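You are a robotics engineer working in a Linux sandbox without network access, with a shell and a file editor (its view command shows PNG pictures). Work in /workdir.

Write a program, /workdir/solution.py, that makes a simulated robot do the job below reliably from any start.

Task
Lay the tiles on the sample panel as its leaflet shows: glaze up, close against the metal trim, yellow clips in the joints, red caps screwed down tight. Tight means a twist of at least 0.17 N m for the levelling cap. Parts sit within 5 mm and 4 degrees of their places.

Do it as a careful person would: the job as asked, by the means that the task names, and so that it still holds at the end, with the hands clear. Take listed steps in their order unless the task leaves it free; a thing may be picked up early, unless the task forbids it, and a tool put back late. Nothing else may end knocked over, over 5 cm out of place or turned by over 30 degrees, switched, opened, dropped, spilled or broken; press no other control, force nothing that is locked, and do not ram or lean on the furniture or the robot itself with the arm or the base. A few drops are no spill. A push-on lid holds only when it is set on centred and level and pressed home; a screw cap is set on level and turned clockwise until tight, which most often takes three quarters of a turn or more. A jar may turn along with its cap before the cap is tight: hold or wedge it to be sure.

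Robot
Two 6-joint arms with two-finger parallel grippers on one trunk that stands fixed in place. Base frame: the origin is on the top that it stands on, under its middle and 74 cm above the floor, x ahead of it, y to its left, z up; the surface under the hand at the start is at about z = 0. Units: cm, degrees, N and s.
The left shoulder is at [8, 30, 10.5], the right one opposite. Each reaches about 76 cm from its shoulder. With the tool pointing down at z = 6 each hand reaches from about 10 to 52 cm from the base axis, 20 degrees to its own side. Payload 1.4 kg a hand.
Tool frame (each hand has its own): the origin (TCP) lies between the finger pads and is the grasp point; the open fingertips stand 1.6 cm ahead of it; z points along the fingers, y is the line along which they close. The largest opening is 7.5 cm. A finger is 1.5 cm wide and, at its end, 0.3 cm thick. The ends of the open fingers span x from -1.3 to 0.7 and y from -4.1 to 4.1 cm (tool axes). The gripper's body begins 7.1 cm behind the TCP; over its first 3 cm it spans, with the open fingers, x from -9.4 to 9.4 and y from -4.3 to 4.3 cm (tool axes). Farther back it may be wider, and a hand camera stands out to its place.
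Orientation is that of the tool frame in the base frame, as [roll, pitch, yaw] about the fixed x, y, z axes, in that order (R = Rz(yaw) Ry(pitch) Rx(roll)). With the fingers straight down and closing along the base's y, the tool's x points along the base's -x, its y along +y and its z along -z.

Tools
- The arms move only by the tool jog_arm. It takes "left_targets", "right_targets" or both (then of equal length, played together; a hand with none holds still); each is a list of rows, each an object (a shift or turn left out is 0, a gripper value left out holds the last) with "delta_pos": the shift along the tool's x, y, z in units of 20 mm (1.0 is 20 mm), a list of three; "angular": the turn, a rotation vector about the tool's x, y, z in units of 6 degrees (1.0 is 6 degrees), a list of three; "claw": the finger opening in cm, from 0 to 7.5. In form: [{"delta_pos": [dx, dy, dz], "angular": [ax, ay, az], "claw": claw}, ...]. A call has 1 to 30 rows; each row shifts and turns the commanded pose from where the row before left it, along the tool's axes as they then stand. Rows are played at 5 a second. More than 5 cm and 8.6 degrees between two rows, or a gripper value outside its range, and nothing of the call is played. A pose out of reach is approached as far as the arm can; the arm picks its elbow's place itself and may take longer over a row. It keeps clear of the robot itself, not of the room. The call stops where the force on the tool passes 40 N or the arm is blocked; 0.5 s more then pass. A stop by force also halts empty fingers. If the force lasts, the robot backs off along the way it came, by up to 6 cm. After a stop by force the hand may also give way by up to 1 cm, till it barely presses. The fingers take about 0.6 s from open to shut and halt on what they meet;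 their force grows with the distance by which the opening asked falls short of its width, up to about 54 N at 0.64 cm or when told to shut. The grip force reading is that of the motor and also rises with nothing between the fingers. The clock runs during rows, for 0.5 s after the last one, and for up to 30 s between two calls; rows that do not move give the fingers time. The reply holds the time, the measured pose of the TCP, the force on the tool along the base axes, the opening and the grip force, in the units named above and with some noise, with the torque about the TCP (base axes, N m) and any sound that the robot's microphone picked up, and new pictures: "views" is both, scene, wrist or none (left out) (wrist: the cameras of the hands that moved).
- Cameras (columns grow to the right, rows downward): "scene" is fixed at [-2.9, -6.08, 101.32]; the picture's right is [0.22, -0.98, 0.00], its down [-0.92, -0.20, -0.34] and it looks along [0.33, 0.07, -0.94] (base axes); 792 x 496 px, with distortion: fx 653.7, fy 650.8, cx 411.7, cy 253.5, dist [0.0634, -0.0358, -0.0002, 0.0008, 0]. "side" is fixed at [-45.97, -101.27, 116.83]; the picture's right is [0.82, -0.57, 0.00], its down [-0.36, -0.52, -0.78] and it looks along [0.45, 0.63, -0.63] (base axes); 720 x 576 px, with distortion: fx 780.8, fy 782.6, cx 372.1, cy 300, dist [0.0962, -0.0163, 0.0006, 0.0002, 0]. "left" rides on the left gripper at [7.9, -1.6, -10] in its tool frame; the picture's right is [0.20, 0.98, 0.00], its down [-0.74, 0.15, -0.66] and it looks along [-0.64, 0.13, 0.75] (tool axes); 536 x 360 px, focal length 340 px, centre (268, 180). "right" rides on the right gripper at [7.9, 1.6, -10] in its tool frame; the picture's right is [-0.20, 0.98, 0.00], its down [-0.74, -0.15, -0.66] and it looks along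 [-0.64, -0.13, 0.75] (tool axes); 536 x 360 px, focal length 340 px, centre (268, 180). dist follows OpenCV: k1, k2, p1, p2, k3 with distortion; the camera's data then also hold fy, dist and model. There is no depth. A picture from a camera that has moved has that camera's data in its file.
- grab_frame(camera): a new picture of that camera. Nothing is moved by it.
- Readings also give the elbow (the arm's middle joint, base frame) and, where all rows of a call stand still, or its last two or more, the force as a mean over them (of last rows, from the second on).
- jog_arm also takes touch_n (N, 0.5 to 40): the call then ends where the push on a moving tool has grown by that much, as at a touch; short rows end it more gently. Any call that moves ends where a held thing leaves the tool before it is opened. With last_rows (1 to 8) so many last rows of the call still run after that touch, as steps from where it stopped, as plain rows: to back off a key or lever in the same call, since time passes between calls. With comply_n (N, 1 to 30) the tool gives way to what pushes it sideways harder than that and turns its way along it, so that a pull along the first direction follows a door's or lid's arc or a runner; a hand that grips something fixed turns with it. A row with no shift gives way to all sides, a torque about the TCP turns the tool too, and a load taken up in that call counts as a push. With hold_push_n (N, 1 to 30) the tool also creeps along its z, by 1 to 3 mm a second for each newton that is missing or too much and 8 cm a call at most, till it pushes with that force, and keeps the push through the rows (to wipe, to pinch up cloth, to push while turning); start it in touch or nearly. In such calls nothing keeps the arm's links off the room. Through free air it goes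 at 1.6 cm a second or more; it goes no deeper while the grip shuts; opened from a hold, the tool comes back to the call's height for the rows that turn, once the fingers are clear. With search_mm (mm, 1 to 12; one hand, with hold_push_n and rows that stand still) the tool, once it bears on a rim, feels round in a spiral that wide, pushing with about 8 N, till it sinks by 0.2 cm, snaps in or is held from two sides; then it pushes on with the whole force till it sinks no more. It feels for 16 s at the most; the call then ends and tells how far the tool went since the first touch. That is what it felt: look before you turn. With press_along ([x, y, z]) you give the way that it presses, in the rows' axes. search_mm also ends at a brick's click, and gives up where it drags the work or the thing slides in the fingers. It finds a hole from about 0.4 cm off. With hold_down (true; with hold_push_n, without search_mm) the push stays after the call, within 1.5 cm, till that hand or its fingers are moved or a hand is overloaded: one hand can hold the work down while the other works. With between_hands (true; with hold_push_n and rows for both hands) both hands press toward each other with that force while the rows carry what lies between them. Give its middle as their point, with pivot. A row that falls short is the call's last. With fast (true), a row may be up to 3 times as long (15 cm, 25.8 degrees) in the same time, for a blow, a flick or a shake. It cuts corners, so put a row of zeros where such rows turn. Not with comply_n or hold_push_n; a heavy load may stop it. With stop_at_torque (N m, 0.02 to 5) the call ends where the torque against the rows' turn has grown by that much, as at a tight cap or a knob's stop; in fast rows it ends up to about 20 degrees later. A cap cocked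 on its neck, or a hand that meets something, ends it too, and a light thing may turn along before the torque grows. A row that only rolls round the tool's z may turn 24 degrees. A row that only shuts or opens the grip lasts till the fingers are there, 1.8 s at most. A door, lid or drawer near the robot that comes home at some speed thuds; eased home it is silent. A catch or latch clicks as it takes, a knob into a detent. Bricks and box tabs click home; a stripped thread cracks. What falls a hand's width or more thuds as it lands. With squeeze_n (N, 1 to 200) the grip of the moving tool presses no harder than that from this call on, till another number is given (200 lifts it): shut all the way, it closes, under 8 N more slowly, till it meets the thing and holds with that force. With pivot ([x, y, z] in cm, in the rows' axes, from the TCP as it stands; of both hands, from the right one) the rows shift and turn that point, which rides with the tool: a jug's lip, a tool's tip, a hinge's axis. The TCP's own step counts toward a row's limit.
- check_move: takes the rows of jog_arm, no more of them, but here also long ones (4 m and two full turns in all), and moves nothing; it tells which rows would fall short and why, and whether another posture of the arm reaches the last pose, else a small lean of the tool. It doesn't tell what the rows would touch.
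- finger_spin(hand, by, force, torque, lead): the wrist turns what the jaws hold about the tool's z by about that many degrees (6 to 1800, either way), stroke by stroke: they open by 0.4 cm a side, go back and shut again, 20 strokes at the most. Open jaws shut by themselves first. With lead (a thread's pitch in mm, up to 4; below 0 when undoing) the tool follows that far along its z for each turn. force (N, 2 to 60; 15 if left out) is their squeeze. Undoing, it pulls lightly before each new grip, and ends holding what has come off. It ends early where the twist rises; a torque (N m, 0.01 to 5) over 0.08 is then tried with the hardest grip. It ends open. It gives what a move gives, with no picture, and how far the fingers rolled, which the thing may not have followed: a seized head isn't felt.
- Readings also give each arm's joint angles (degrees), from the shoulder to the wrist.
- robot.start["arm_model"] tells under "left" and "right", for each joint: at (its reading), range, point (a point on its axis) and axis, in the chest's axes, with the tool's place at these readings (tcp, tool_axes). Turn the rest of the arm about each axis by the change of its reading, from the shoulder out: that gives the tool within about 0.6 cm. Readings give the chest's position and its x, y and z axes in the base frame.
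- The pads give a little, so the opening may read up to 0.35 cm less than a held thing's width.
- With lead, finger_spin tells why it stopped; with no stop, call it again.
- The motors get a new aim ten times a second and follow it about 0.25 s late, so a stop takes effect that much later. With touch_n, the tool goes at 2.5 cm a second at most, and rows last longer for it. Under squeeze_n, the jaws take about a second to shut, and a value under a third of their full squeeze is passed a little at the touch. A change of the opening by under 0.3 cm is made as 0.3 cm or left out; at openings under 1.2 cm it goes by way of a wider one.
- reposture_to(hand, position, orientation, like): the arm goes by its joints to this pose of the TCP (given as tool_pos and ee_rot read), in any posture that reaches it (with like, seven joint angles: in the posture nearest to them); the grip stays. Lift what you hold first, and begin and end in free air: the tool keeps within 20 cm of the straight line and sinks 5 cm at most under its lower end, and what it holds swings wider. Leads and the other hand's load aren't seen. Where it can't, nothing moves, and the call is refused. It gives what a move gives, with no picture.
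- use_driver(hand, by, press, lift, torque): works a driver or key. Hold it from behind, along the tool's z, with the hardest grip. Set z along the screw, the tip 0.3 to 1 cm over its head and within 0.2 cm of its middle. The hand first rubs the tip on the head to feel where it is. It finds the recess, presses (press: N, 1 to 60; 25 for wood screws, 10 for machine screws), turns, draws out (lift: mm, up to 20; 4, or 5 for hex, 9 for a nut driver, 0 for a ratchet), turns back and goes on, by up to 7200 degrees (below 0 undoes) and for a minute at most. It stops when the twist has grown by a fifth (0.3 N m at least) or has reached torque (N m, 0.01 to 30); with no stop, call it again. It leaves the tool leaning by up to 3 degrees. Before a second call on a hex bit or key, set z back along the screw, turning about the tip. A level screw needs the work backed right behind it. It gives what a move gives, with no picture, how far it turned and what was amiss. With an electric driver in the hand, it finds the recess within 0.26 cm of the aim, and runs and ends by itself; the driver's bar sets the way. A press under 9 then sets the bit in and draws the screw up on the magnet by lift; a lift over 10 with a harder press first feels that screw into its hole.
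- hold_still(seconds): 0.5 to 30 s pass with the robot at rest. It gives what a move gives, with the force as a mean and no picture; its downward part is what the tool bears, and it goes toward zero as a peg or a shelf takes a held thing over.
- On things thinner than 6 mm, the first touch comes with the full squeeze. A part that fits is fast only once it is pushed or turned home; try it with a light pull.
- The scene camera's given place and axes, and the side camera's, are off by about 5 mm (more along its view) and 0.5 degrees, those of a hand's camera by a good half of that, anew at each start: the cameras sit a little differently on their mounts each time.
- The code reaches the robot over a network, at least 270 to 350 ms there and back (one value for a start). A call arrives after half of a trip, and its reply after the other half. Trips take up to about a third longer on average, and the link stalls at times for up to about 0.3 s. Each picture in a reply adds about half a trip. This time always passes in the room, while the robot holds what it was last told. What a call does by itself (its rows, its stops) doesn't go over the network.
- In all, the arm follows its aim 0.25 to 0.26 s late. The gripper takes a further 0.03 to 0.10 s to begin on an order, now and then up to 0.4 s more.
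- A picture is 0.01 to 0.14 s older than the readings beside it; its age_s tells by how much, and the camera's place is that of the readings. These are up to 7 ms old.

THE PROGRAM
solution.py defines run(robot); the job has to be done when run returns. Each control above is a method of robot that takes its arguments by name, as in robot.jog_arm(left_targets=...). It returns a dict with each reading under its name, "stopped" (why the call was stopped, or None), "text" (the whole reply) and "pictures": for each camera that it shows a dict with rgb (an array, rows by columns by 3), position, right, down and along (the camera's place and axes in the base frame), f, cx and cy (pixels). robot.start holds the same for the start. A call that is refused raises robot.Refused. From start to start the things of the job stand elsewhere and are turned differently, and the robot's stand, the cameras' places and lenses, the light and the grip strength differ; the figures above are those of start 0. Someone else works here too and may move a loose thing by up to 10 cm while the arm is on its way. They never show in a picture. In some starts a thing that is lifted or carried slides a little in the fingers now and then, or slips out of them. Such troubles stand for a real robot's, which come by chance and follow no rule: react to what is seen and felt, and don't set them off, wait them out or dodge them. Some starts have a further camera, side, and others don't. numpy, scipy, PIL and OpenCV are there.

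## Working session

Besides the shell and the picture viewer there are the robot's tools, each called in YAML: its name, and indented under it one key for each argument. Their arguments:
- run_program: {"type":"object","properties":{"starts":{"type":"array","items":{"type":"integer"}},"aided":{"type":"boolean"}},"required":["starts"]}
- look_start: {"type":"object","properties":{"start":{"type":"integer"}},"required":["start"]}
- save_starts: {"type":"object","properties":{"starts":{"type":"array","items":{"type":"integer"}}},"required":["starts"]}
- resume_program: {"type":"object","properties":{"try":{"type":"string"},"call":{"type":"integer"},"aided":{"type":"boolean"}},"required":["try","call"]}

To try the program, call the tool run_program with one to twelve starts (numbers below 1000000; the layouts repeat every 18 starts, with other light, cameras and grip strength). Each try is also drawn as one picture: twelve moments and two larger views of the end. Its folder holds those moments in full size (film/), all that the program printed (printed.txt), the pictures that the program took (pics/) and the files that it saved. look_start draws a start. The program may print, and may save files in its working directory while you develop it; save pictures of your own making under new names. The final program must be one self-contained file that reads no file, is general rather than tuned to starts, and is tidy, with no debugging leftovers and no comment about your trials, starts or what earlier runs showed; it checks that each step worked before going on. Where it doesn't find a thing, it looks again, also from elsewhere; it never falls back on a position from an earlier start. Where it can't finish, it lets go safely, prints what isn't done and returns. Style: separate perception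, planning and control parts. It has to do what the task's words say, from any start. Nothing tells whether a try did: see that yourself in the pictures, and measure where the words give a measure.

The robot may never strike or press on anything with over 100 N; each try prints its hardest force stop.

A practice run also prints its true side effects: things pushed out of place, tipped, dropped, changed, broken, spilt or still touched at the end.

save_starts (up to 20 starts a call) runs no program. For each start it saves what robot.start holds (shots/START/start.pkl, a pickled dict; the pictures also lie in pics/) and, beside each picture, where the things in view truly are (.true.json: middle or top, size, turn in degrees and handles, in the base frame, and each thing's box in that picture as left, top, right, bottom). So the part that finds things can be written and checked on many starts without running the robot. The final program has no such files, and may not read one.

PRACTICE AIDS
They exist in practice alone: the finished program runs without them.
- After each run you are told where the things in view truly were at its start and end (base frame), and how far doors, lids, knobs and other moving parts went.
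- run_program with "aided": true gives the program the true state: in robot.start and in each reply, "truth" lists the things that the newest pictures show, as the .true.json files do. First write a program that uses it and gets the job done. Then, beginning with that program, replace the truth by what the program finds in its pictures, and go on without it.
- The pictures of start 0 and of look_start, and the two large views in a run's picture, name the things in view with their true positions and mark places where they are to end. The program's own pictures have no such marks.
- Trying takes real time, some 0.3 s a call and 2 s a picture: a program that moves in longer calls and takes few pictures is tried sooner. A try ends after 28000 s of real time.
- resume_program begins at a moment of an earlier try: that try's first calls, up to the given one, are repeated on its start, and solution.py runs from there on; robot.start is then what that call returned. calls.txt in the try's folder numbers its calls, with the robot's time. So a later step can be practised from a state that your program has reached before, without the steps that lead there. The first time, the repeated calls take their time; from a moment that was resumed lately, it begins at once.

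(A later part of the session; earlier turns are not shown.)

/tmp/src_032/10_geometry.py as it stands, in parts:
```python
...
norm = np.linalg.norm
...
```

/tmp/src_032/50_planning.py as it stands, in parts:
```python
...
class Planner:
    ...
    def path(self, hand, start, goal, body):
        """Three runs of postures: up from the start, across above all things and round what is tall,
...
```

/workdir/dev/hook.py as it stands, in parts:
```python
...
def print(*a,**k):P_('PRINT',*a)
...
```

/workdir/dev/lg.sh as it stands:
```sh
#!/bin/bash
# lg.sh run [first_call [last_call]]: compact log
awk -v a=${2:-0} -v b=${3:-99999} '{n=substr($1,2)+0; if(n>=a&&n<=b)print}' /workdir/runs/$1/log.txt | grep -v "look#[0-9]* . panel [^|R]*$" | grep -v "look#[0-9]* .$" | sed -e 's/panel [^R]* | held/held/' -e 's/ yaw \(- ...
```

```bash
cd /workdir && W=170 dev/lg.sh 031_start72 148 185; python dev/hist.py 031_start72 152 170 | cut -c1-160
```

```text
[150 312] look#35 l | held 63/66 d [-0.23 0.01 -0.08 -0.8 0.66 -0.31] est-true [-0.11 -0.85 0.28] true [-17.4 -42.8 2.2] -90
[152 314] look#36 l | held 63/66 d [0.04 -0. -0.03 0.04 -0.01 0.02] est-true [-0.04 -0.8 0.37] true [-17.6 -42.6 3.8] yaw -90 tilt 1
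[154 321] look#37 l held 55/69 d [-0.33 -0.08 0.01 0.35 -1.73 0.71] est-true [-0.17 -0.78 0.09] true [-10. -8.4 5.8] yaw -91 tilt 1
[155 324] advance short -0.16 lag [0.22 -0.07 0.29 -0.09 -0.26 0.11] F [0.2, -0.1, -1.1]
[167 338] PRINT Setback: the left hand feels nothing in its way.
[167 338] relax lag [0.16 0.88 0.53 1.79 -0.63 0.32] F [-0.4, -2.9, -1.9] load at [-9.88 -8.33 3.84]
[170 341] look#38 l held 56/68 d [0.13 0.02 -0. -0.89 0.29 0.26] est-true [-0.17 -0.7 0.05] true [-9.9 -7.6 5.9] yaw -90 tilt 3
[174 355] relax lag [-0.11 0.07 -0.57 0.63 0.81 0.24] F [0.2, -0.7, 1.2] load at [-17.34 12.32 1.89]
[177 359] put aside white tile [29.37 37.71 1.92] tilt 0
[179 363] scan gr?(46,37,1.7) gr?(38,38,1.7) wh?(30,36,1.7) wh?(37,-18,1.7) cl(24,23,0.9) cl(23,28,0.9) ca?(18,6,-0.0) ca?(19,-2,-0.0) ca?(23,-8,0.9) ca?(12,-15,-0.0)
[181 371] locate clip sd [0.02 0.03 0.02] 51/54 d [0.01 0.08] est-true [0.02 0.05 0.03] true [-5.2 -4.6 5.1] 90 ERR [-0. 0.05] 0.0
[181 371] == checkpoint clip of row 1, left
[184 380] locate clip sd [0.02 0.03 0.02] 44/54 d [0.01 0.] est-true [0.06 -0.02 0.03] true [-5.3 -19.9 5.1] -90 ERR [-0.06 -0.02] 0.6
[184 380] == checkpoint clip of row 1, right
[184 380] take white tile left [29.88 36.38 1.7] lean -0 w 5.0
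155 T2L(-1.8 -0.4 0 tilt1)
156 T2L(-1.9 -0.2 0 tilt1)
157 T2L(-1.9 0 0 tilt1)
159 T2L(-1.9 0 0 tilt2)
168 T2L(-1.8 0 0 tilt2)
END T1L(0 0 0) T1R(-0.1 -0.1 0) T2L(0.1 0 1) T2R(0 0.2 2) T3L(0 0 0) T3R(0.1 0.2 1) c1L(0.1 0 -2) c1R(0 0 -1) c2L(0.2 0 -3) c2R(0.2 0 -3)
```

```bash
cd /workdir && cat > dev/slips.py <<'E'
import pickle,sys,glob,numpy as np,os
for d in sorted(glob.glob('/workdir/runs/0[2-9]*_start*')):
    if not os.path.exists(d+'/trace.pkl') or 'left the tool' not in open(d+'/log.txt').read():continue
    tr=pickle.load(open(d+'/trace.pkl','rb'))
    for i,(n,ctl,k,r,cm) in enumerate(tr):
        if r.get('stopped') and 'left the tool' in r['stopped']:
            h='left' if 'left_targets' in k else 'right';tp=np.array(r[h+'_tool_pos'])
            G=lambda r:(lambda th:th.get('things',[]) if isinstance(th,dict) else th)(r.get('truth') or [])
            pr=[t for t in G(tr[i-1][3]) if any(w in t['name'] for w in('brick','clip','cap'))]
            if not pr:print(d[-14:],n,'no truth');continue
            pt=np.array(tr[i-1][3][h+'_tool_pos']);w=min(pr,key=lambda t:np.linalg.norm(np.array(t['centre'])-pt))
            j=next((j for j in range(i+1,len(tr)) if tr[j][2].get('camera')=='scene'),None)
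            if j is None:continue
            al=G(tr[j][3]);pn=[t for t in al if 'panel' in t['name']][0]['centre']
            c=[t for t in al if t['name']==w['name']];oth=[t for t in pr if t['name']==w['name'] and t is not w]
            c=[t for t in c if all(np.linalg.norm(np.array(t['centre'])-o['centre'])>.5 for o in oth)] or c
            t=min(c,key=lambda t:np.linalg.norm(np.array(t['centre'][:2])-tp[:2]))
            print(d[-14:],n,w['name'][:16],'from',np.round(np.array(w['centre'])-(pn[0]+8.6,pn[1]+15.3,0),1),'tool z %.1f'%tp[2],'to',np.round(np.array(t['centre'])-(pn[0]+8.6,pn[1]+15.3,0),1),'yaw',t['yaw'],'tilt',t['tilt'],'rows',len(k[h+'_targets']),r['stopped'][11:18])
E
python dev/slips.py; ls -d runs/0[2-9]* | wc -l
```

```text
71Traceback (most recent call last):
  File "/workdir/dev/slips.py", line 11, in <module>
    pt=np.array(tr[i-1][3][h+'_tool_pos']);w=min(pr,key=lambda t:np.linalg.norm(np.array(t['centre'])-pt))
                ~~~~~~~~~~^^^^^^^^^^^^^^^
KeyError: 'left_tool_pos'
```

```bash
cd /workdir; ls; wc -l src/*; cat src/10_geometry* src/20_kit*
```

```text
dev
pics
runs
shots
solution.py
src
start0
   194 src/10_geometry.py
   116 src/20_kit.py
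   333 src/30_vision.py
   241 src/35_finders.py
   471 src/40_state.py
   421 src/50_planning.py
   287 src/60_control.py
   469 src/70_job.py
  2532 total
"""Lays the tiles, levelling clips and caps on the sample panel as its leaflet shows.

Parts: geometry, the kit, perception, state estimation, planning, control, the job.
Lengths are in cm, and a pose is a 4 x 4 matrix in the base frame.
"""
import contextlib
import copy
import functools
import itertools

import cv2
import numpy as np
from scipy.ndimage import gaussian_filter1d

# ======================================================================================
# Geometry
# ======================================================================================

DEG = np.pi / 180
EX, EY, EZ = np.eye(3)
HANDS = ("left", "right")
SIDE = {"left": 1, "right": -1}
inv = np.linalg.inv
norm = np.linalg.norm


def unit(v):
    v = np.asarray(v, float)
    return v / np.maximum(norm(v, axis=-1, keepdims=True), 1e-12)


def rotation(vector):
    return cv2.Rodrigues(np.array(vector, float))[0]


def rotation_vector(matrix):
    skew = 0.5 * (matrix - matrix.T)[[2, 0, 1], [1, 2, 0]]
    sine, cosine = norm(skew), 0.5 * (np.trace(matrix) - 1)
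    if cosine < -0.99:
        return cv2.Rodrigues(np.array(matrix, float))[0].ravel()
    return skew * (np.arctan2(sine, cosine) / sine if sine > 1e-12 else 1.0)


def make_pose(position=(0, 0, 0), turn=np.eye(3)):
    pose = np.eye(4)
    pose[:3, :3], pose[:3, 3] = turn, position
    return pose


def flat_pose(position, yaw=0.0):
    return make_pose(position, rotation(yaw * EZ))


def squared_up(matrix):
    left, _, right = np.linalg.svd(np.asarray(matrix, float))
    return left @ right


def apply(pose, points):
    return np.asarray(points, float) @ pose[:3, :3].T + pose[:3, 3]


def shifted(pose, shift):
    return make_pose(pose[:3, 3] + shift, pose[:3, :3])


def nudged(pose, step):
    """The pose shifted by step[:3] and turned about its own origin by step[3:]."""
    return make_pose(pose[:3, 3] + step[:3], rotation(step[3:]) @ pose[:3, :3])


def step_between(first, second):
    return np.r_[second[:3, 3] - first[:3, 3], rotation_vector(second[:3, :3] @ first[:3, :3].T)]


def between(first, second, share):
    return nudged(first, share * step_between(first, second))


def yaw_of(pose):
    return np.arctan2(pose[1, 0] - pose[0, 1], pose[0, 0] + pose[1, 1])


def tilt_of(pose):
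    return np.arccos(np.clip(pose[2, 2], -1, 1))


def turn_onto(first, second):
    """The shortest rotation that takes one direction to another."""
    axis = np.cross(unit(first), unit(second))
    return rotation(unit(axis) * np.arctan2(norm(axis), unit(first) @ unit(second)))


def turn_about(point, turn):
    return make_pose(point - turn @ point, turn)


def spread(shift, turn):
    """The covariance of a pose from its deviations along and about the three axes."""
    return np.diag(np.r_[np.broadcast_to(shift, 3), np.broadcast_to(turn, 3)] ** 2)


def box(low, high):
    return np.array(list(itertools.product(*zip(low, high))), float)


def ring(radius, height, count=40):
    angles = np.linspace(0, 2 * np.pi, count, endpoint=False)
    return np.c_[radius * np.cos(angles), radius * np.sin(angles), np.full(count, height)]


def along(first, second, count):
    """Points spread along a segment, and its direction at each."""
    first, second = np.array(first, float), np.array(second, float)
    share = (np.arange(count)[:, None] + 0.5) / count
    return first + share * (second - first), np.tile(unit(second - first), (count, 1))


class Chain:
    """The six joints of one arm (angles in radians)."""

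    MARGINS = np.array([(6, -6), (6, -6), (28, -8), (3, -3), (12, -12), (4, -4)])

    def __init__(self, start, hand):
        model = start["arm_model"][hand]
        chest = make_pose(start["chest position"], squared_up(np.array(start["chest axes"]).T))
        self.used = [i for i, axis in enumerate(model["axis"]) if norm(axis) > 0.5]
        self.rest = np.array(model["at"])[self.used] * DEG
        self.low, self.high = ((np.array(model["range"])[self.used] + self.MARGINS) * DEG).T
        self.points = apply(chest, np.array(model["point"])[self.used])
        self.axes = unit(np.array(model["axis"])[self.used]) @ chest[:3, :3].T
        self.tool = chest @ make_pose(model["tcp"], squared_up(np.array(model["tool_axes"]).T))
        self.base = self.points[0]

    def forward(self, angles):
        """The tool's pose, and a point on each joint's axis with that axis."""
        turn, shift = np.eye(3), np.zeros(3)
        points, axes = np.empty((6, 3)), np.empty((6, 3))
        for i in range(6):
            points[i], axes[i] = turn @ self.points[i] + shift, turn @ self.axes[i]
            turn = turn @ rotation(self.axes[i] * (angles[i] - self.rest[i]))
            shift = points[i] - turn @ self.points[i]
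        return make_pose(shift, turn) @ self.tool, points, axes

    @staticmethod
    def jacobian(pose, points, axes):
        arm = pose[:3, 3] - points
        sweep = axes[:, [1, 2, 0]] * arm[:, [2, 0, 1]] - axes[:, [2, 0, 1]] * arm[:, [1, 2, 0]]
        return np.hstack([sweep, axes]).T

    def seed(self, pose):
        reach, rest = pose[:2, 3] - self.base[:2], self.tool[:2, 3] - self.base[:2]
        swing = np.arctan2(reach[1], reach[0]) - np.arctan2(rest[1], rest[0])
        roll = yaw_of(pose @ inv(self.tool)) - swing
        angles = self.rest.copy()
        angles[0] += swing * self.axes[0, 2]
        angles[5] += ((roll + np.pi) % (2 * np.pi) - np.pi) * self.axes[5, 2]
        return angles

    def inverse(self, pose, seed=None):
        """Joint angles for a pose with the elbow up, limits aside; None if it is too far."""
        angles = self.seed(pose) if seed is None else np.array(seed)
        weight = np.array([1, 1, 1, 20, 20, 20.0])
        for _ in range(14):
            now, points, axes = self.forward(angles)
            error = step_between(now, pose) * weight
            if norm(error) < 2e-3:
                return angles
            jacobian = self.jacobian(now, points, axes) * weight[:, None]
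            change = np.linalg.solve(jacobian.T @ jacobian + 0.3 * np.eye(6), jacobian.T @ error)
            angles = angles + change * min(1, 0.45 / np.abs(change).max())
            angles[2] = max(angles[2], self.low[2] - 8 * DEG)
        return None

    def nearest(self, pose, seed):
        """Joint angles within the limits that reach a pose's place, and its turn as far as they can."""
        angles, weight = np.clip(seed, self.low, self.high), np.array([1, 1, 1, 2, 2, 2.0])
        for _ in range(12):
            now, points, axes = self.forward(angles)
            error = step_between(now, pose) * weight
            jacobian = self.jacobian(now, points, axes) * weight[:, None]
            for _ in range(2):
                change = np.linalg.solve(jacobian.T @ jacobian + 0.2 * np.eye(6), jacobian.T @ error)
                jacobian[:, (angles <= self.low) & (change < 0) | (angles >= self.high) & (change > 0)] = 0
            angles = np.clip(angles + change * min(1, 0.3 / max(np.abs(change).max(), 1e-9)), self.low, self.high)
            if np.abs(change).max() < 1e-4:
                break
        return angles

    def slack(self, angles):
        """How far the joint nearest to its limit is from it."""
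        return np.minimum(angles - self.low, self.high - angles).min()


# ======================================================================================
# The kit, the leaflet and the gripper
# ======================================================================================

# The panel's frame: origin under the inner corner of the trim, at the height of the bench,
# x towards the far trim and y towards the left trim.
BOARD_TOP, RACK_TOP, SLAB_TOP, RIB_TOP, TRIM_TOP = 0.9, 1.7, 3.13, 3.43, 4.4
PANEL_LOW, PANEL_HIGH = np.array([-18.6, -31.75, BOARD_TOP]), np.array([1.3, 1.25, SLAB_TOP])
PANEL_MIDDLE = np.r_[(PANEL_LOW + PANEL_HIGH)[:2] / 2, RIB_TOP]
BOARD = np.array([-27.7, -57.25, 0]), np.array([2.3, 26.75, BOARD_TOP])
RACKS, RACK_PLACES = (12.25, -42.75), (-1.1, -9.3, -17.5)
RAILS = [(np.array([-20.5, y - 0.6, 0]), np.array([1.8, y + 0.6, RACK_TOP]))
         for y in np.add.outer(RACKS, (-5, 5)).ravel()]
TRIMS = (((0, -31.42, SLAB_TOP), (1, 1, TRIM_TOP)), ((-18.07, 0, SLAB_TOP), (1, 1, TRIM_TOP)))
RIB_ENDS, RIB_WIDTH, RIB_PITCH = (-18.07, -0.08), 0.36, 0.75
RIBS = np.concatenate([np.linspace(*group) for group in (
    (-0.28, -3.09, 5), (-6.08, -9.10, 5), (-12.08, -18.40, 8), (-21.39, -24.40, 5), (-27.40, -31.04, 6))])
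LANES = (-4.6, -10.6, -19.9, -25.9)

# Each part's frame has its origin in the middle of its underside, with z up.
TILE = np.array([5.0, 15.0, 0.9])
GLAZE_START, GLAZE_ROUNDING = 0.58, 0.05
TILE_TOP = RIB_TOP + TILE[2]
FOOT = np.array([3.6, 2.4, 0.15])
STEM = np.array([0.2, 1.0, 4.0])
CAP_HEIGHT, SKIRT_RADIUS, SKIRT_RIM, NECK_RADIUS, NECK_START, BORE_RADIUS = 3.0, 1.88, 0.3, 1.25, 1.5, 0.62
STEM_TOP = SLAB_TOP + STEM[2]
THREAD_START, THREAD_PITCH = 5.2, 0.3
JOINT, TRIM_GAP = 0.3, 0.03


def standing(size):
    return np.array([-size[0] / 2, -size[1] / 2, 0]), np.array([size[0] / 2, size[1] / 2, size[2]])


class Kind:
    """A sort of part: its colour, its convex pieces, and the boxes that hide what is behind it."""

    def __init__(self, name, shape, colour, pieces, boxes):
        self.name, self.shape, self.colour, self.pieces, self.boxes = name, shape, colour, pieces, boxes
        self.corners = np.vstack(pieces)
        self.count, self.edge_noise = (3, 2.0) if shape == "tile" else (4, 1.2)
        self.middle = np.array([0, 0, 0.4 * self.corners[:, 2].max()])


GREEN, WHITE = (Kind(f"{colour} tile", "tile", colour, [box(*standing(TILE))], [standing(TILE)])
                for colour in ("green", "white"))
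CLIP = Kind("clip", "clip", "yellow", [box(*standing(FOOT)), box(*standing(STEM))], [standing(FOOT), standing(STEM)])
CAP = Kind("cap", "cap", "red",
           [np.vstack([ring(SKIRT_RADIUS, 0), ring(SKIRT_RADIUS, SKIRT_RIM), ring(NECK_RADIUS, NECK_START)]),
            np.vstack([ring(NECK_RADIUS, NECK_START), ring(NECK_RADIUS, CAP_HEIGHT)])],
           [standing((3.6, 3.6, 1.0)), standing((2.5, 2.5, CAP_HEIGHT))])
KINDS = (GREEN, WHITE, CLIP, CAP)


def footprint(kind):
    """Points spread under a standing part."""
    reach = kind.corners.max(0)
    return np.array([(x, y, 0) for x in np.linspace(-reach[0], reach[0], 5)
                     for y in np.linspace(-reach[1], reach[1], 15 if kind.shape == "tile" else 5)])


class Slot:
    """The place of one part on the panel."""

    def __init__(self, kind, row, column, position, under=None):
        self.kind, self.row, self.column, self.pose = kind, row, column, make_pose(position)
        self.under, self.part, self.done = under, None, False

    def take_in(self, part):
        self.part, part.slot = part, self

    def clear(self):
        self.part.slot, self.part, self.done = None, None, False

    def beneath(self):
        return [] if self.under is None else [self.under.part]

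    def __str__(self):
        return f"{self.kind.name} of row {self.row + 1}, {HANDS[self.column]}"


def leaflet():
    """The slots in the leaflet's order: chequered rows from the far trim on, each followed
    by the two clips of its joint, and last a cap for each clip."""
    slots, caps = [], []
    for row in range(3):
        x = -TRIM_GAP - TILE[0] / 2 - row * (TILE[0] + JOINT)
        for column in range(2):
            y = -TRIM_GAP - TILE[1] / 2 - column * (TILE[1] + JOINT)
            slots.append(Slot((GREEN, WHITE)[(row + column) % 2], row, column, (x, y, RIB_TOP)))
        for column in range(2 if row < 2 else 0):
            joint = x - (TILE[0] + JOINT) / 2, LANES[2 * column + row]
            slots.append(Slot(CLIP, row, column, (*joint, SLAB_TOP)))
            caps.append(Slot(CAP, row, column, (*joint, TILE_TOP), under=slots[-1]))
    return slots + caps


# A finger in the tool's frame, y counted outward from its pad: the corners of its outline
# as the hand's camera sees it, and its sections as (z, least x, thickness there, greatest thickness).
FINGERTIP, BLADE, WIDEST = 1.5, 0.66, 7.5
FINGER_OUTLINE = np.array([(-3.74, 0.15, -2.13), (-0.62, -0.01, 1.40), (0.65, 0.02, 1.50),
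                           (0.65, 0.29, 1.50), (0.66, 0.77, -1.21), (0.64, 2.07, -4.26)])
FINGER_SECTIONS = ((FINGERTIP, -0.62, 0.3, 0.3), (-1.2, -2.95, 0.5, 0.8), (-2.2, -3.85, 0.6, 1.2),
                   (-5.0, -7.4, 1.8, 2.45), (-7.1, -9.4, 2.6, 2.6))
PALM = (-9.4, -4.3, -10.1), (0.7, 4.3, -7.1)
CAMERA_BODY = (6.5, -3.2, -12.6), (9.6, 3.2, -9.0)


def finger_pieces(opening):
    """The convex pieces of both fingers."""
    sections = [np.array([(BLADE, 0, z), (BLADE, thick, z), (back, thin, z), (back, 0, z)]) + opening / 2 * EY
                for z, back, thin, thick in FINGER_SECTIONS]
    return [np.vstack(pair) * (1, side, 1) for side in (1, -1) for pair in zip(sections, sections[1:])]
```

```bash
cd /workdir; cat src/50_planning*
```

```text
# ======================================================================================
# Planning
# ======================================================================================

def tool_pose(tip, heading, lean=0.0):
    """The tool with its fingertips at a point, its camera looking along the heading, and its
    fingers leaning that way from straight down."""
    turn = rotation(heading * EZ) @ rotation(-lean * EY) @ np.diag([-1.0, 1, -1])
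    return make_pose(tip - FINGERTIP * turn[:, 2], turn)


def screwing(place, level, heading, lean):
    """The tool at the neck of a cap whose underside is at this level."""
    return tool_pose(np.r_[place[:2], level + NECK_START + 0.1 + BLADE * np.sin(lean)], heading, lean)


def fingertip_level(tool):
    return apply(tool, np.array([(-BLADE, 0, FINGERTIP), (BLADE, 0, FINGERTIP)]))[:, 2].min()


def backed(tool, distance):
    return shifted(tool, -distance * tool[:3, 2])


def wire(corners, spacing):
    """Points along the edges of a box, or of a piece given as two sections of four corners."""
    pairs = [(i, i + 4) for i in range(4)] + [(i + k, (i + 1) % 4 + k) for i in range(4) for k in (0, 4)]
    return np.vstack([corners] + [along(corners[i], corners[j], int(norm(corners[i] - corners[j]) / spacing))[0]
                                  for i, j in pairs])


def box_wire(low, high, spacing):
    return wire(box(low, high)[[0, 1, 3, 2, 4, 5, 7, 6]], spacing)


def distance_to(points, corners):
    """The least distance from any of the points to a line through the corners."""
    gaps = []
    for first, second in zip(corners, corners[1:]):
        share = np.clip((points - first) @ (second - first) / norm(second - first) ** 2, 0, 1)
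        gaps.append(norm(points - first - np.outer(share, second - first), axis=1).min())
    return min(gaps)


@functools.lru_cache(maxsize=None)
def gripper_points(opening):
    fingers = [wire(piece, 0.5 if piece[:, 2].max() > -2 else 1.0) for piece in finger_pieces(opening)]
    points = np.vstack(fingers + [box_wire(*PALM, 1.5), box_wire(*CAMERA_BODY, 1.8)])
    return np.unique(points.round(2), axis=0)


def part_points(kind):
    return kind.corners if kind is CAP else np.vstack([box_wire(*size, 0.6) for size in kind.boxes])


class Obstacles:
    """Upright prisms, each a rectangle grown by a radius. Fingertips may come close to the
    top of those that parts lie on."""

    TALL, NEAR, POST = 99.0, 0.3, 3.8

    def __init__(self, bench, but=()):
        self.rows = []
        self.add_box(bench.board, (-200, -200, 0), (200, 200, 0), self.NEAR)
        for size in (BOARD, *RAILS):
            self.add_box(bench.board, *size, self.NEAR)
        self.add_box(bench.panel, PANEL_LOW, np.r_[PANEL_HIGH[:2], RIB_TOP], self.NEAR)
        for trim in TRIMS:
            self.add_box(bench.panel, *trim, self.NEAR)
        for start, top in ((3.3, 1.5), (4.4, 4), (6.2, 8), (8.8, 13), (11.8, 26)):
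            self.add_box(bench.board, (start, -60, 0), (40, 30, top))
        self.add_post((0, 0), 5.0, 3.0)
        self.add_post((0, 0), self.POST, self.TALL)
        for chain in bench.calibration.chains.values():
            self.add_box(make_pose(chain.base * (1, 1, 0)), (-6, -11, 0), (4.5, 11, 2.2))
        for part in bench.parts:
            if part.held or part in but:
                continue
            if part.kind.shape != "tile" and not part.sure:
                self.add_post(part.middle, 2.8, part.pose[2, 3] + 4.6)
            elif part.kind is CAP and tilt_of(part.pose) < 35 * DEG:
                for radius, height in ((SKIRT_RADIUS, 1.0), (NECK_RADIUS + 0.1, CAP_HEIGHT)):
                    self.add_post(apply(part.pose, 0.8 * height * EZ), radius,
                                  apply(part.pose, ring(radius, height))[:, 2].max())
            else:
                for size in part.kind.boxes:
                    self.add_box(part.pose, *size, self.NEAR * (part.kind.shape == "tile"))
        self.rows = np.array(self.rows, np.float32)

    def add_post(self, centre, radius, top):
        self.rows.append((centre[0], centre[1], 1, 0, 0, 0, radius, top, 0))

    def add_box(self, pose, low, high, allowance=0.0):
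        corners = apply(pose, box(low, high))
        centre, size, angle = cv2.minAreaRect(corners[:, :2].astype(np.float32))
        self.rows.append((*centre, np.cos(angle * DEG), np.sin(angle * DEG), size[0] / 2, size[1] / 2, 0,
                          corners[:, 2].max(), allowance))

    def gaps(self, points):
        """How far each point is beside each prism, and how far above it."""
        x, y, cosine, sine, half_x, half_y, radius, top, _ = self.rows.T
        points = points.astype(np.float32)
        dx, dy = points[:, :1] - x, points[:, 1:2] - y
        beside = np.hypot(np.maximum(np.abs(dx * cosine + dy * sine) - half_x, 0),
                          np.maximum(np.abs(dy * cosine - dx * sine) - half_y, 0)) - radius
        return beside, points[:, 2:] - top

    def clearance(self, points):
        beside, above = self.gaps(points)
        return np.maximum(np.where(beside > 0, beside, -9), above + self.rows[:, 8]).min()

    def lift(self, points, side, height):
        """How much higher the points must be to pass with these margins over all that is not tall."""
        beside, above = self.gaps(points)
        return max(0.0, ((height - above) * (beside < side) * (self.rows[:, 7] < self.TALL)).max())


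class Grip:
    """A way to hold a part: the tool's pose in the part's frame, and the part's width between the pads.
    A steep grip takes a part that lies on its side."""

    def __init__(self, height, heading, lean, width, cost=0.0, offset=0.0):
        self.steep = abs(lean) > 45
        tip = 0, offset, height + BLADE * abs(np.sin(lean * DEG)) * (not self.steep)
        self.pose = tool_pose(tip, heading * DEG, lean * DEG)
        self.pose = backed(self.pose, -0.2 * self.steep * (1 + width))
        self.width, self.cost = width, cost + (lean / 14) ** 2
        self.opening = min(width + (2.8 if width < 2 else 2.2), WIDEST)


STEM_SIDES, STEEP = ((90, STEM[0], 0), (0, STEM[1], 5)), (60, 75, 88, -60, -75, -88)
GRIPS = {"tile": [Grip(0.22 + 0.005 * abs(lean), 90, lean, TILE[0]) for lean in (0, 8, 16, 24, 32, -12)],
         "clip": [Grip(2.0, heading, lean, width, cost)
                  for lean in (0, 10, 20, 30, -12, -24) for heading, width, cost in STEM_SIDES],
         "cap": [Grip(1.6, 0, lean, 2 * NECK_RADIUS) for lean in (0, 12, 24, -15)]}
SPARE_GRIPS = {"tile": [Grip(0.3, 90, lean, TILE[0], 9 + abs(offset), offset)
                        for lean in (0, 20) for offset in (0, 2, -2, 3.5, -3.5)],
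               "clip": [Grip(2.1, heading, lean, width, cost) for lean in STEEP for heading, width, cost in STEM_SIDES],
               "cap": [Grip(2.2, 0, lean, 2 * NECK_RADIUS) for lean in STEEP]}
SYMMETRIES = {shape: [flat_pose((0, 0, 0), yaw * DEG) for yaw in range(0, 360, step)]
              for shape, step in (("tile", 180), ("clip", 180), ("cap", 20))}
SKEWS = {"tile": [[(0, 0, 0)]],
         "clip": [[(0, 0, 0)], list(itertools.product((0, -15, 15), (0,), (0, -18, 18))),
                  list(itertools.product((0, -25, 25), (0,), (0, -30, 30)))],
         "cap": [[(0, 0, 0)], [(-15, 0, 0), (15, 0, 0)]]}


class Planner:
    """Chooses hands, grips, viewpoints and paths."""

    CLEAR, HOVER, UNREACHABLE = 0.3, 3.5, 30.0
    TILE_ASIDE = 1.4
    PARKED = np.array([62, -10, 102, 74, 90, 0]) * DEG

    def __init__(self, bench):
        self.bench, self.calibration, self.chains = bench, bench.calibration, bench.calibration.chains
        self.other_arm = {hand: self.skeleton(other, self.parked(other)) for hand, other in zip(HANDS, HANDS[::-1])}

    def parked(self, hand):
        return self.PARKED * (SIDE[hand] * np.sign(self.chains[hand].axes[0, 2]), 1, 1, 1, 1, 1)

    def posture(self, hand, tool, seed=None):
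        """The joint readings for a true pose of the tool, or None if it is beyond the joints' limits."""
        chain = self.chains[hand]
        if seed is None and (norm(tool[:2, 3] - chain.base[:2]) > 68 or abs(chain.seed(tool)[5]) > 135 * DEG):
            return None
        angles = self.calibration.angles_for(hand, tool, seed)
        return angles if angles is not None and chain.slack(angles) >= 0 else None

    def skeleton(self, hand, angles):
        """An arm's foot, shoulder, elbow and wrist joints."""
        joints = self.chains[hand].forward(angles)[1]
        return np.vstack([joints[0] * (1, 1, 0), joints[1:]])

    def rooms(self, hand, angles, points):
        """The room between points of the tool and the arm's own column, between the arm and
        the other one, which is parked, and between its links and the post."""
        points, own = apply(self.chains[hand].forward(angles)[0], points), self.skeleton(hand, angles)
        links = np.linspace(own[2:-1], own[3:], 6).reshape(-1, 3)
        return np.array([distance_to(points, own[:3]) - 5.3,
                         min(distance_to(points, self.other_arm[hand]) - 7.0,
                             distance_to(links, self.other_arm[hand]) - 11.5),
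                         norm(links[:, :2], axis=1).min() - Obstacles.POST - 4.0])

    def strain(self, hand, angles):
        """A cost that grows near the joints' limits and with the wrist turned far."""
        return max(0.0, 1 - self.chains[hand].slack(angles) / (12 * DEG)) ** 2 * 2 + 0.15 * angles[5] ** 2

    def reach_cost(self, hand, tools, opening, obstacles, clear=CLEAR, lead=None):
        """What it costs to pass through these tool poses; None if one is out of reach or not clear.
        To press on something, the command has to lead the last pose."""
        angles, cost = None, 0.0
        for tool in tools:
            angles = self.posture(hand, tool, angles)
            if angles is None or self.rooms(hand, angles, gripper_points(round(opening, 1))).min() < 0:
                return None
            cost = max(cost, self.strain(hand, angles))
        if lead is not None and self.posture(hand, shifted(tools[-1], lead), angles) is None:
            return None
        clearance = min(obstacles.clearance(apply(tool, gripper_points(round(opening, 1)))) for tool in tools)
        return cost + 3 * max(0.0, 0.45 - clearance) if clearance >= clear else None

    def take(self, hand, part, grip, obstacles):
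        """The cost of taking a part with this grip, and the tool's pose in the part's frame. A light
        part may be taken askew, since the pads turn it square as they shut."""
        options = []
        for skews in SKEWS[part.kind.shape]:
            for symmetry, skew in itertools.product(SYMMETRIES[part.kind.shape], skews):
                relative = symmetry @ grip.pose @ turn_about(0.7 * EZ, rotation(np.array(skew) * DEG))
                tool = part.pose @ relative
                if tool[2, 2] < -0.7:
                    cost = self.reach_cost(hand, (tool, backed(tool, self.HOVER)), grip.opening, obstacles)
                    if cost is not None:
                        tried = part.grips_tried.count((hand, grip))
                        options.append((cost + (norm(skew) / 14) ** 2 + 3 * tried, relative))
            if options or grip.width == STEM[1]:
                break
        return min(options, key=lambda option: option[0], default=None)

    def nearly_laid(self, slot, part):
        """Whether a loose part lies so that it need only be pushed home or screwed down. A tile
        that would have to cross a rib is rather taken again, as long as a finger fits behind it."""
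        shift, yaw = self.bench.offset(slot, part)
        low, high, turn, tilt = {"tile": ((-3.5, -0.35 if shift[0] < -1.0 else -2.5, -0.2), (0.5, 0.5, 0.2), 8, 2),
                                 "clip": ((-5, -0.2, -0.1), (0.5, 0.2, 0.1), 5, 3),
                                 "cap": ((-0.7, -0.7, -0.4), (0.7, 0.7, 1.3), 180, 12)}[slot.kind.shape]
        return ((shift > low) & (shift < high)).all() and abs(yaw) < turn * DEG and tilt_of(part.pose) < tilt * DEG

    def lay(self, hand, slot, grip_pose, width, obstacles, clear=CLEAR, near=None):
        """The cost of laying a part that is held so, and the pose in which it is set down; if a
        pose is given, one that is turned little from it."""
        shape, options = slot.kind.shape, []
        ways = {"tile": ((0, -self.TILE_ASIDE, 2.0), (0, -self.TILE_ASIDE, 0.25), (0, 0.4, 0.25)),
                "clip": ((0, 0, 2.0), (0, 0, 0)), "cap": ((0, 0, 3.7), (0, 0, 0))}[shape]
        lead = 1.1 * self.bench.panel[:3, 1] if shape == "tile" else None
        for short in {"tile": (1.2, 1.6, 2.0), "clip": (2.6,), "cap": (0.0,)}[shape]:
            for symmetry in SYMMETRIES[shape]:
                pose = self.bench.panel @ shifted(slot.pose, -short * EX) @ symmetry
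                tools = [shifted(pose @ grip_pose, self.bench.panel[:3, :3] @ shift) for shift in ways]
                cost = self.reach_cost(hand, tools, width + 0.7, obstacles, clear, lead)
                if cost is not None:
                    turned = 0 if near is None else norm(step_between(near, pose)[3:])
                    options.append((cost + short + 9 * turned, pose))
            if options:
                break
        return min(options, key=lambda option: option[0], default=None)

    def takes(self, part, grips):
        obstacles = Obstacles(self.bench, [part])
        options = {(hand, grip): self.take(hand, part, grip, obstacles) for hand in HANDS for grip in grips}
        return {key: option for key, option in options.items() if option is not None}

    def lays(self, slot, but):
        obstacles = Obstacles(self.bench, but + slot.beneath())
        options = {(hand, grip): self.lay(hand, slot, grip.pose, grip.width, obstacles)
                   for hand in HANDS for grip in GRIPS[slot.kind.shape]}
        return {key: option for key, option in options.items() if option is not None}

    def route(self, takes, lays):
        """The cheapest (cost, hand, grip, tool's pose at the part) that serves both to take and to lay."""
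        options = [(cost + lays[hand, grip][0] + grip.cost, hand, grip, relative)
                   for (hand, grip), (cost, relative) in takes.items() if (hand, grip) in lays]
        return min(options, key=lambda option: option[0], default=(self.UNREACHABLE, None, None, None))

    def choose(self, slots):
        """The part for the first of these slots, so that the others can be served too, and its route.
        A part that lies on the panel or on another tile goes first."""
        parts = self.bench.loose(slots[0].kind)
        takes = [self.takes(part, GRIPS[part.kind.shape]) for part in parts]
        routes = [[self.route(take, lays) for take in takes]
                  for lays in (self.lays(slot, parts) for slot in slots[:len(parts)])]
        urgent = [self.bench.on_panel(part.middle, 2) or part.pose[2, 3] > RACK_TOP + 0.4 and part.kind.shape == "tile"
                  for part in parts]

        def rank(order):
            costs = [row[i][0] for row, i in zip(routes, order)]
            return not urgent[order[0]], sum(costs) + 0.05 * costs[0]

        first = min(itertools.permutations(range(len(parts)), len(routes)), key=rank)[0]
        return (parts[first], *routes[0][first][1:])

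    def spots(self, part, helper):
        """Free, level places for a part, the handiest for that hand first."""
        bench, base = self.bench, self.chains[helper].base
        others = [apply(other.pose, footprint(other.kind))
                  for other in bench.parts if other is not part and not other.held]
        others = np.vstack(others + [apply(bench.panel, box_wire(PANEL_LOW, PANEL_HIGH, 1))])[:, :2]
        under = footprint(part.kind) + 0.8 * np.sign(footprint(part.kind))
        spots = [bench.board @ make_pose((x, y, RACK_TOP))
                 for x in RACK_PLACES for y in RACKS if part.kind.shape == "tile"]
        for x, y in itertools.product(np.arange(-36.8, -22, 1.5), np.arange(-50, 20, 2.5)):
            pose = bench.board @ make_pose((x, y, 0))
            heights = bench.heights(apply(pose, under), part)
            if np.ptp(heights) < 0.05 and heights[0] < BOARD_TOP + 0.05:
                spots.append(shifted(pose, heights[0] * EZ))
        gaps = [norm(apply(pose, footprint(part.kind))[:, None, :2] - others, axis=2).min() for pose in spots]
        costs = [abs(norm((pose[:3, 3] - base)[:2]) - 30) + 3 * max(0.0, 4.5 - gap)
                 + 0.15 * norm(pose[:3, 3] - part.middle) + 2 * max(0.0, 17 - norm(pose[:2, 3]))
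                 for pose, gap in zip(spots, gaps)]
        return [spots[i] for i in np.argsort(costs) if gaps[i] > 2.2]

    def aside(self, hand, part, grip_pose, opening, helper):
        """A pose to put a part down in, from which the helper can take it again; None if there is none.
        A part in a steep grip may be let go at a slant from which it falls on its feet."""
        obstacles, kind = Obstacles(self.bench, [part]), part.kind
        lean = -np.arcsin(np.clip(grip_pose[2, 0], -1, 1))
        slants = [0.0] if abs(lean) < 40 * DEG else np.sign(lean) * np.array([15, 25, 38]) * DEG
        yaws = np.arange(0, 360, 180 if kind.shape == "tile" else 30) * DEG
        for spot in self.spots(part, helper)[:40]:
            options = []
            for yaw, slant in itertools.product(yaws, slants):
                upright = spot @ flat_pose((0, 0, 0), yaw)
                pose = resting_pose(kind, upright[:3, :3] @ rotation(slant * grip_pose[:3, 1]), spot[:3, 3], spot[2, 3])
                tool = pose @ grip_pose
                cost = self.reach_cost(hand, (tool, shifted(tool, 2 * EZ)), opening, obstacles)
                again = cost is not None and self.take(helper, Part(kind, upright), GRIPS[kind.shape][0], obstacles)
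                if again:
                    options.append((cost + again[0] + 3 * abs(slant), pose))
            if options:
                return min(options, key=lambda option: option[0])[1]
        return None

    def helper(self, slot):
        """The hand that lays a part in the slot most easily."""
        lays = self.lays(slot, self.bench.loose(slot.kind))
        if not lays:
            raise Setback(f"no hand reaches the place of the {slot}")
        return min(lays, key=lambda key: lays[key][0] + key[1].cost)[0]

    def detour(self, part, helper):
        """The hand, grip and tool's pose with which a part can be moved to a better place, or None."""
        takes = self.takes(part, GRIPS[part.kind.shape] + SPARE_GRIPS[part.kind.shape])
        for hand, grip in sorted(takes, key=lambda key: takes[key][0] + 0.2 * key[1].cost)[:6]:
            if self.aside(hand, part, grip.pose, grip.width + 1.2, helper) is not None:
                return hand, grip, takes[hand, grip][1]
        return None

    def strokes(self, slot, opening):
        """The hand and the lean with which a cap is best screwed down, and the headings of a stroke."""
        obstacles, options = Obstacles(self.bench, [slot.part] + slot.beneath()), []
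        for hand, lean in itertools.product(HANDS, np.array([0, 10, 20, 30]) * DEG):
            run = []
            for heading in np.arange(200, -201, -10) * DEG:
                tools = [screwing(slot.part.pose[:3, 3], level, heading, lean)
                         for level in (THREAD_START + 0.3, TILE_TOP)]
                run = run + [heading] if self.reach_cost(hand, tools, opening, obstacles) is not None else []
                if len(run) > 5:
                    stroke = run[-19:]
                    cost = 2 * lean - len(stroke) * 10 * DEG + 0.01 * abs(np.mean(stroke))
                    options.append((cost, hand, lean, stroke))
        if not options:
            raise Setback(f"the {slot} cannot be reached for turning")
        return min(options, key=lambda option: option[0])[1:]

    def viewpoints(self, hand, target, heading=None, lean=15 * DEG, distance=7.5, opening=WIDEST):
        """Tool poses from which the hand's camera sees a point, with their costs, the best first."""
        obstacles, options = Obstacles(self.bench), []
        headings, leans = np.arange(-180, 180, 15) * DEG, np.array([-15, 0, 15, 30]) * DEG
        for own_heading, own_lean in itertools.product(headings, leans):
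            tool = tool_pose(np.zeros(3), own_heading, own_lean)
            tool[:3, 3] = target - tool[:3, :3] @ (-1.5, 0, distance)
            angles = self.posture(hand, tool)
            body = gripper_points(opening)
            if angles is not None and min(obstacles.clearance(apply(tool, body)), *self.rooms(hand, angles, body)) > 1:
                aside = 0 if heading is None else 2 * (1 - np.cos(own_heading - heading))
                options.append((self.strain(hand, angles) + 2 * aside + 3 * (own_lean - lean) ** 2, tool))
        return sorted(options, key=lambda option: option[0])

    def pusher(self, hand, part, contact, direction, travel, near):
        """The pose, near a given one, in which the shut fingers touch a part to push it.
        For a clip the fingertips lead, so that they meet its stem low down and do not tip it."""
        obstacles, options = Obstacles(self.bench, [part]), []
        slant, height, thickness = (20 * DEG, 0.85, 0.3) if part.kind is CLIP else (0.0, 0.2, 0.38)
        for turn, lean in itertools.product((90, -90), (0, 8, 16, 24, 32, -12)):
            heading = np.arctan2(direction[1], direction[0]) + turn * DEG
            tip = contact + (height + BLADE * abs(np.sin(lean * DEG))) * EZ - thickness * direction
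            tool = turn_about(tip, rotation(slant * np.cross(direction, EZ))) @ tool_pose(tip, heading, lean * DEG)
            tools = [shifted(tool, shift)
                     for shift in (2.5 * EZ - 0.6 * direction, -0.6 * direction, (travel - 0.4) * direction)]
            cost = self.reach_cost(hand, tools, 0.0, obstacles, 0.05, 1.6 * direction)
            if cost is not None:
                options.append((cost + (lean / 20) ** 2 + norm(step_between(near, tool)[3:]), tool))
        return min(options, key=lambda option: option[0])[1] if options else None

    def path(self, hand, start, goal, body):
        """Three runs of postures: up from the start, across above all things and round what is tall,
        and down to the goal. A long way also clears parts that may have been moved. body holds the
        points of the gripper and its load in the tool's frame."""
        chain, obstacles = self.chains[hand], Obstacles(self.bench)
        way = step_between(chain.forward(start)[0], chain.forward(goal)[0])
        count = 2 + int(max(norm(way[:3]) / 1.2, np.abs(goal - start).max() / (4 * DEG)))
        line = start + np.linspace(0, 1, count)[:, None] * (goal - start)
        slope = 0.5 * np.maximum(np.abs(np.subtract.outer(np.arange(count), np.arange(count))) - 1, 0)
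        pillars = np.array([chain.base, self.other_arm[hand][0], np.zeros(3)])
        floor = BOARD_TOP + STEM[2] + 1.0 if norm(way[:2]) > 9 else 0.0

        def moved(angles, height, *outwards):
            pose = chain.forward(angles)[0]
            shift = height * EZ + sum(by * unit((pose[:3, 3] - pillar) * (1, 1, 0))
                                      for by, pillar in zip(outwards, pillars))
            return chain.nearest(shifted(pose, shift), angles) if norm(shift) > 0.01 else angles

        def needs_at(angles):
            points, rooms = apply(self.calibration.tool(hand, angles), body), self.rooms(hand, angles, body)
            rooms[2] = min(rooms[2], norm(points[:, :2], axis=1).min() - Obstacles.POST - 0.5)
            return np.r_[max(obstacles.lift(points, 1.2, 1.5), floor - points[:, 2].min()), 0.5 - rooms]

        across, detours = line, np.zeros((count, 4))
        for attempt in range(7):
            needs = np.array([needs_at(angles) for angles in across])
            needs[[0, -1], 1:] = 0
            if needs.max() < 0.25 + 0.15 * attempt:
                break
            detours = (np.maximum(needs, 0) + detours - slope[:, :, None]).max(1)
            detours[[0, -1], 1:] = 0
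            across = [moved(angles, *detour) for angles, detour in zip(line, detours)]
        else:
            raise Setback("no clear path is found")
        up, down = ([moved(end, height) for height in np.linspace(0, top, 2 + int(top))] if top > 0.05 else []
                    for end, top in ((start, detours[0, 0]), (goal, detours[-1, 0])))
        return up, across, down[::-1]
```

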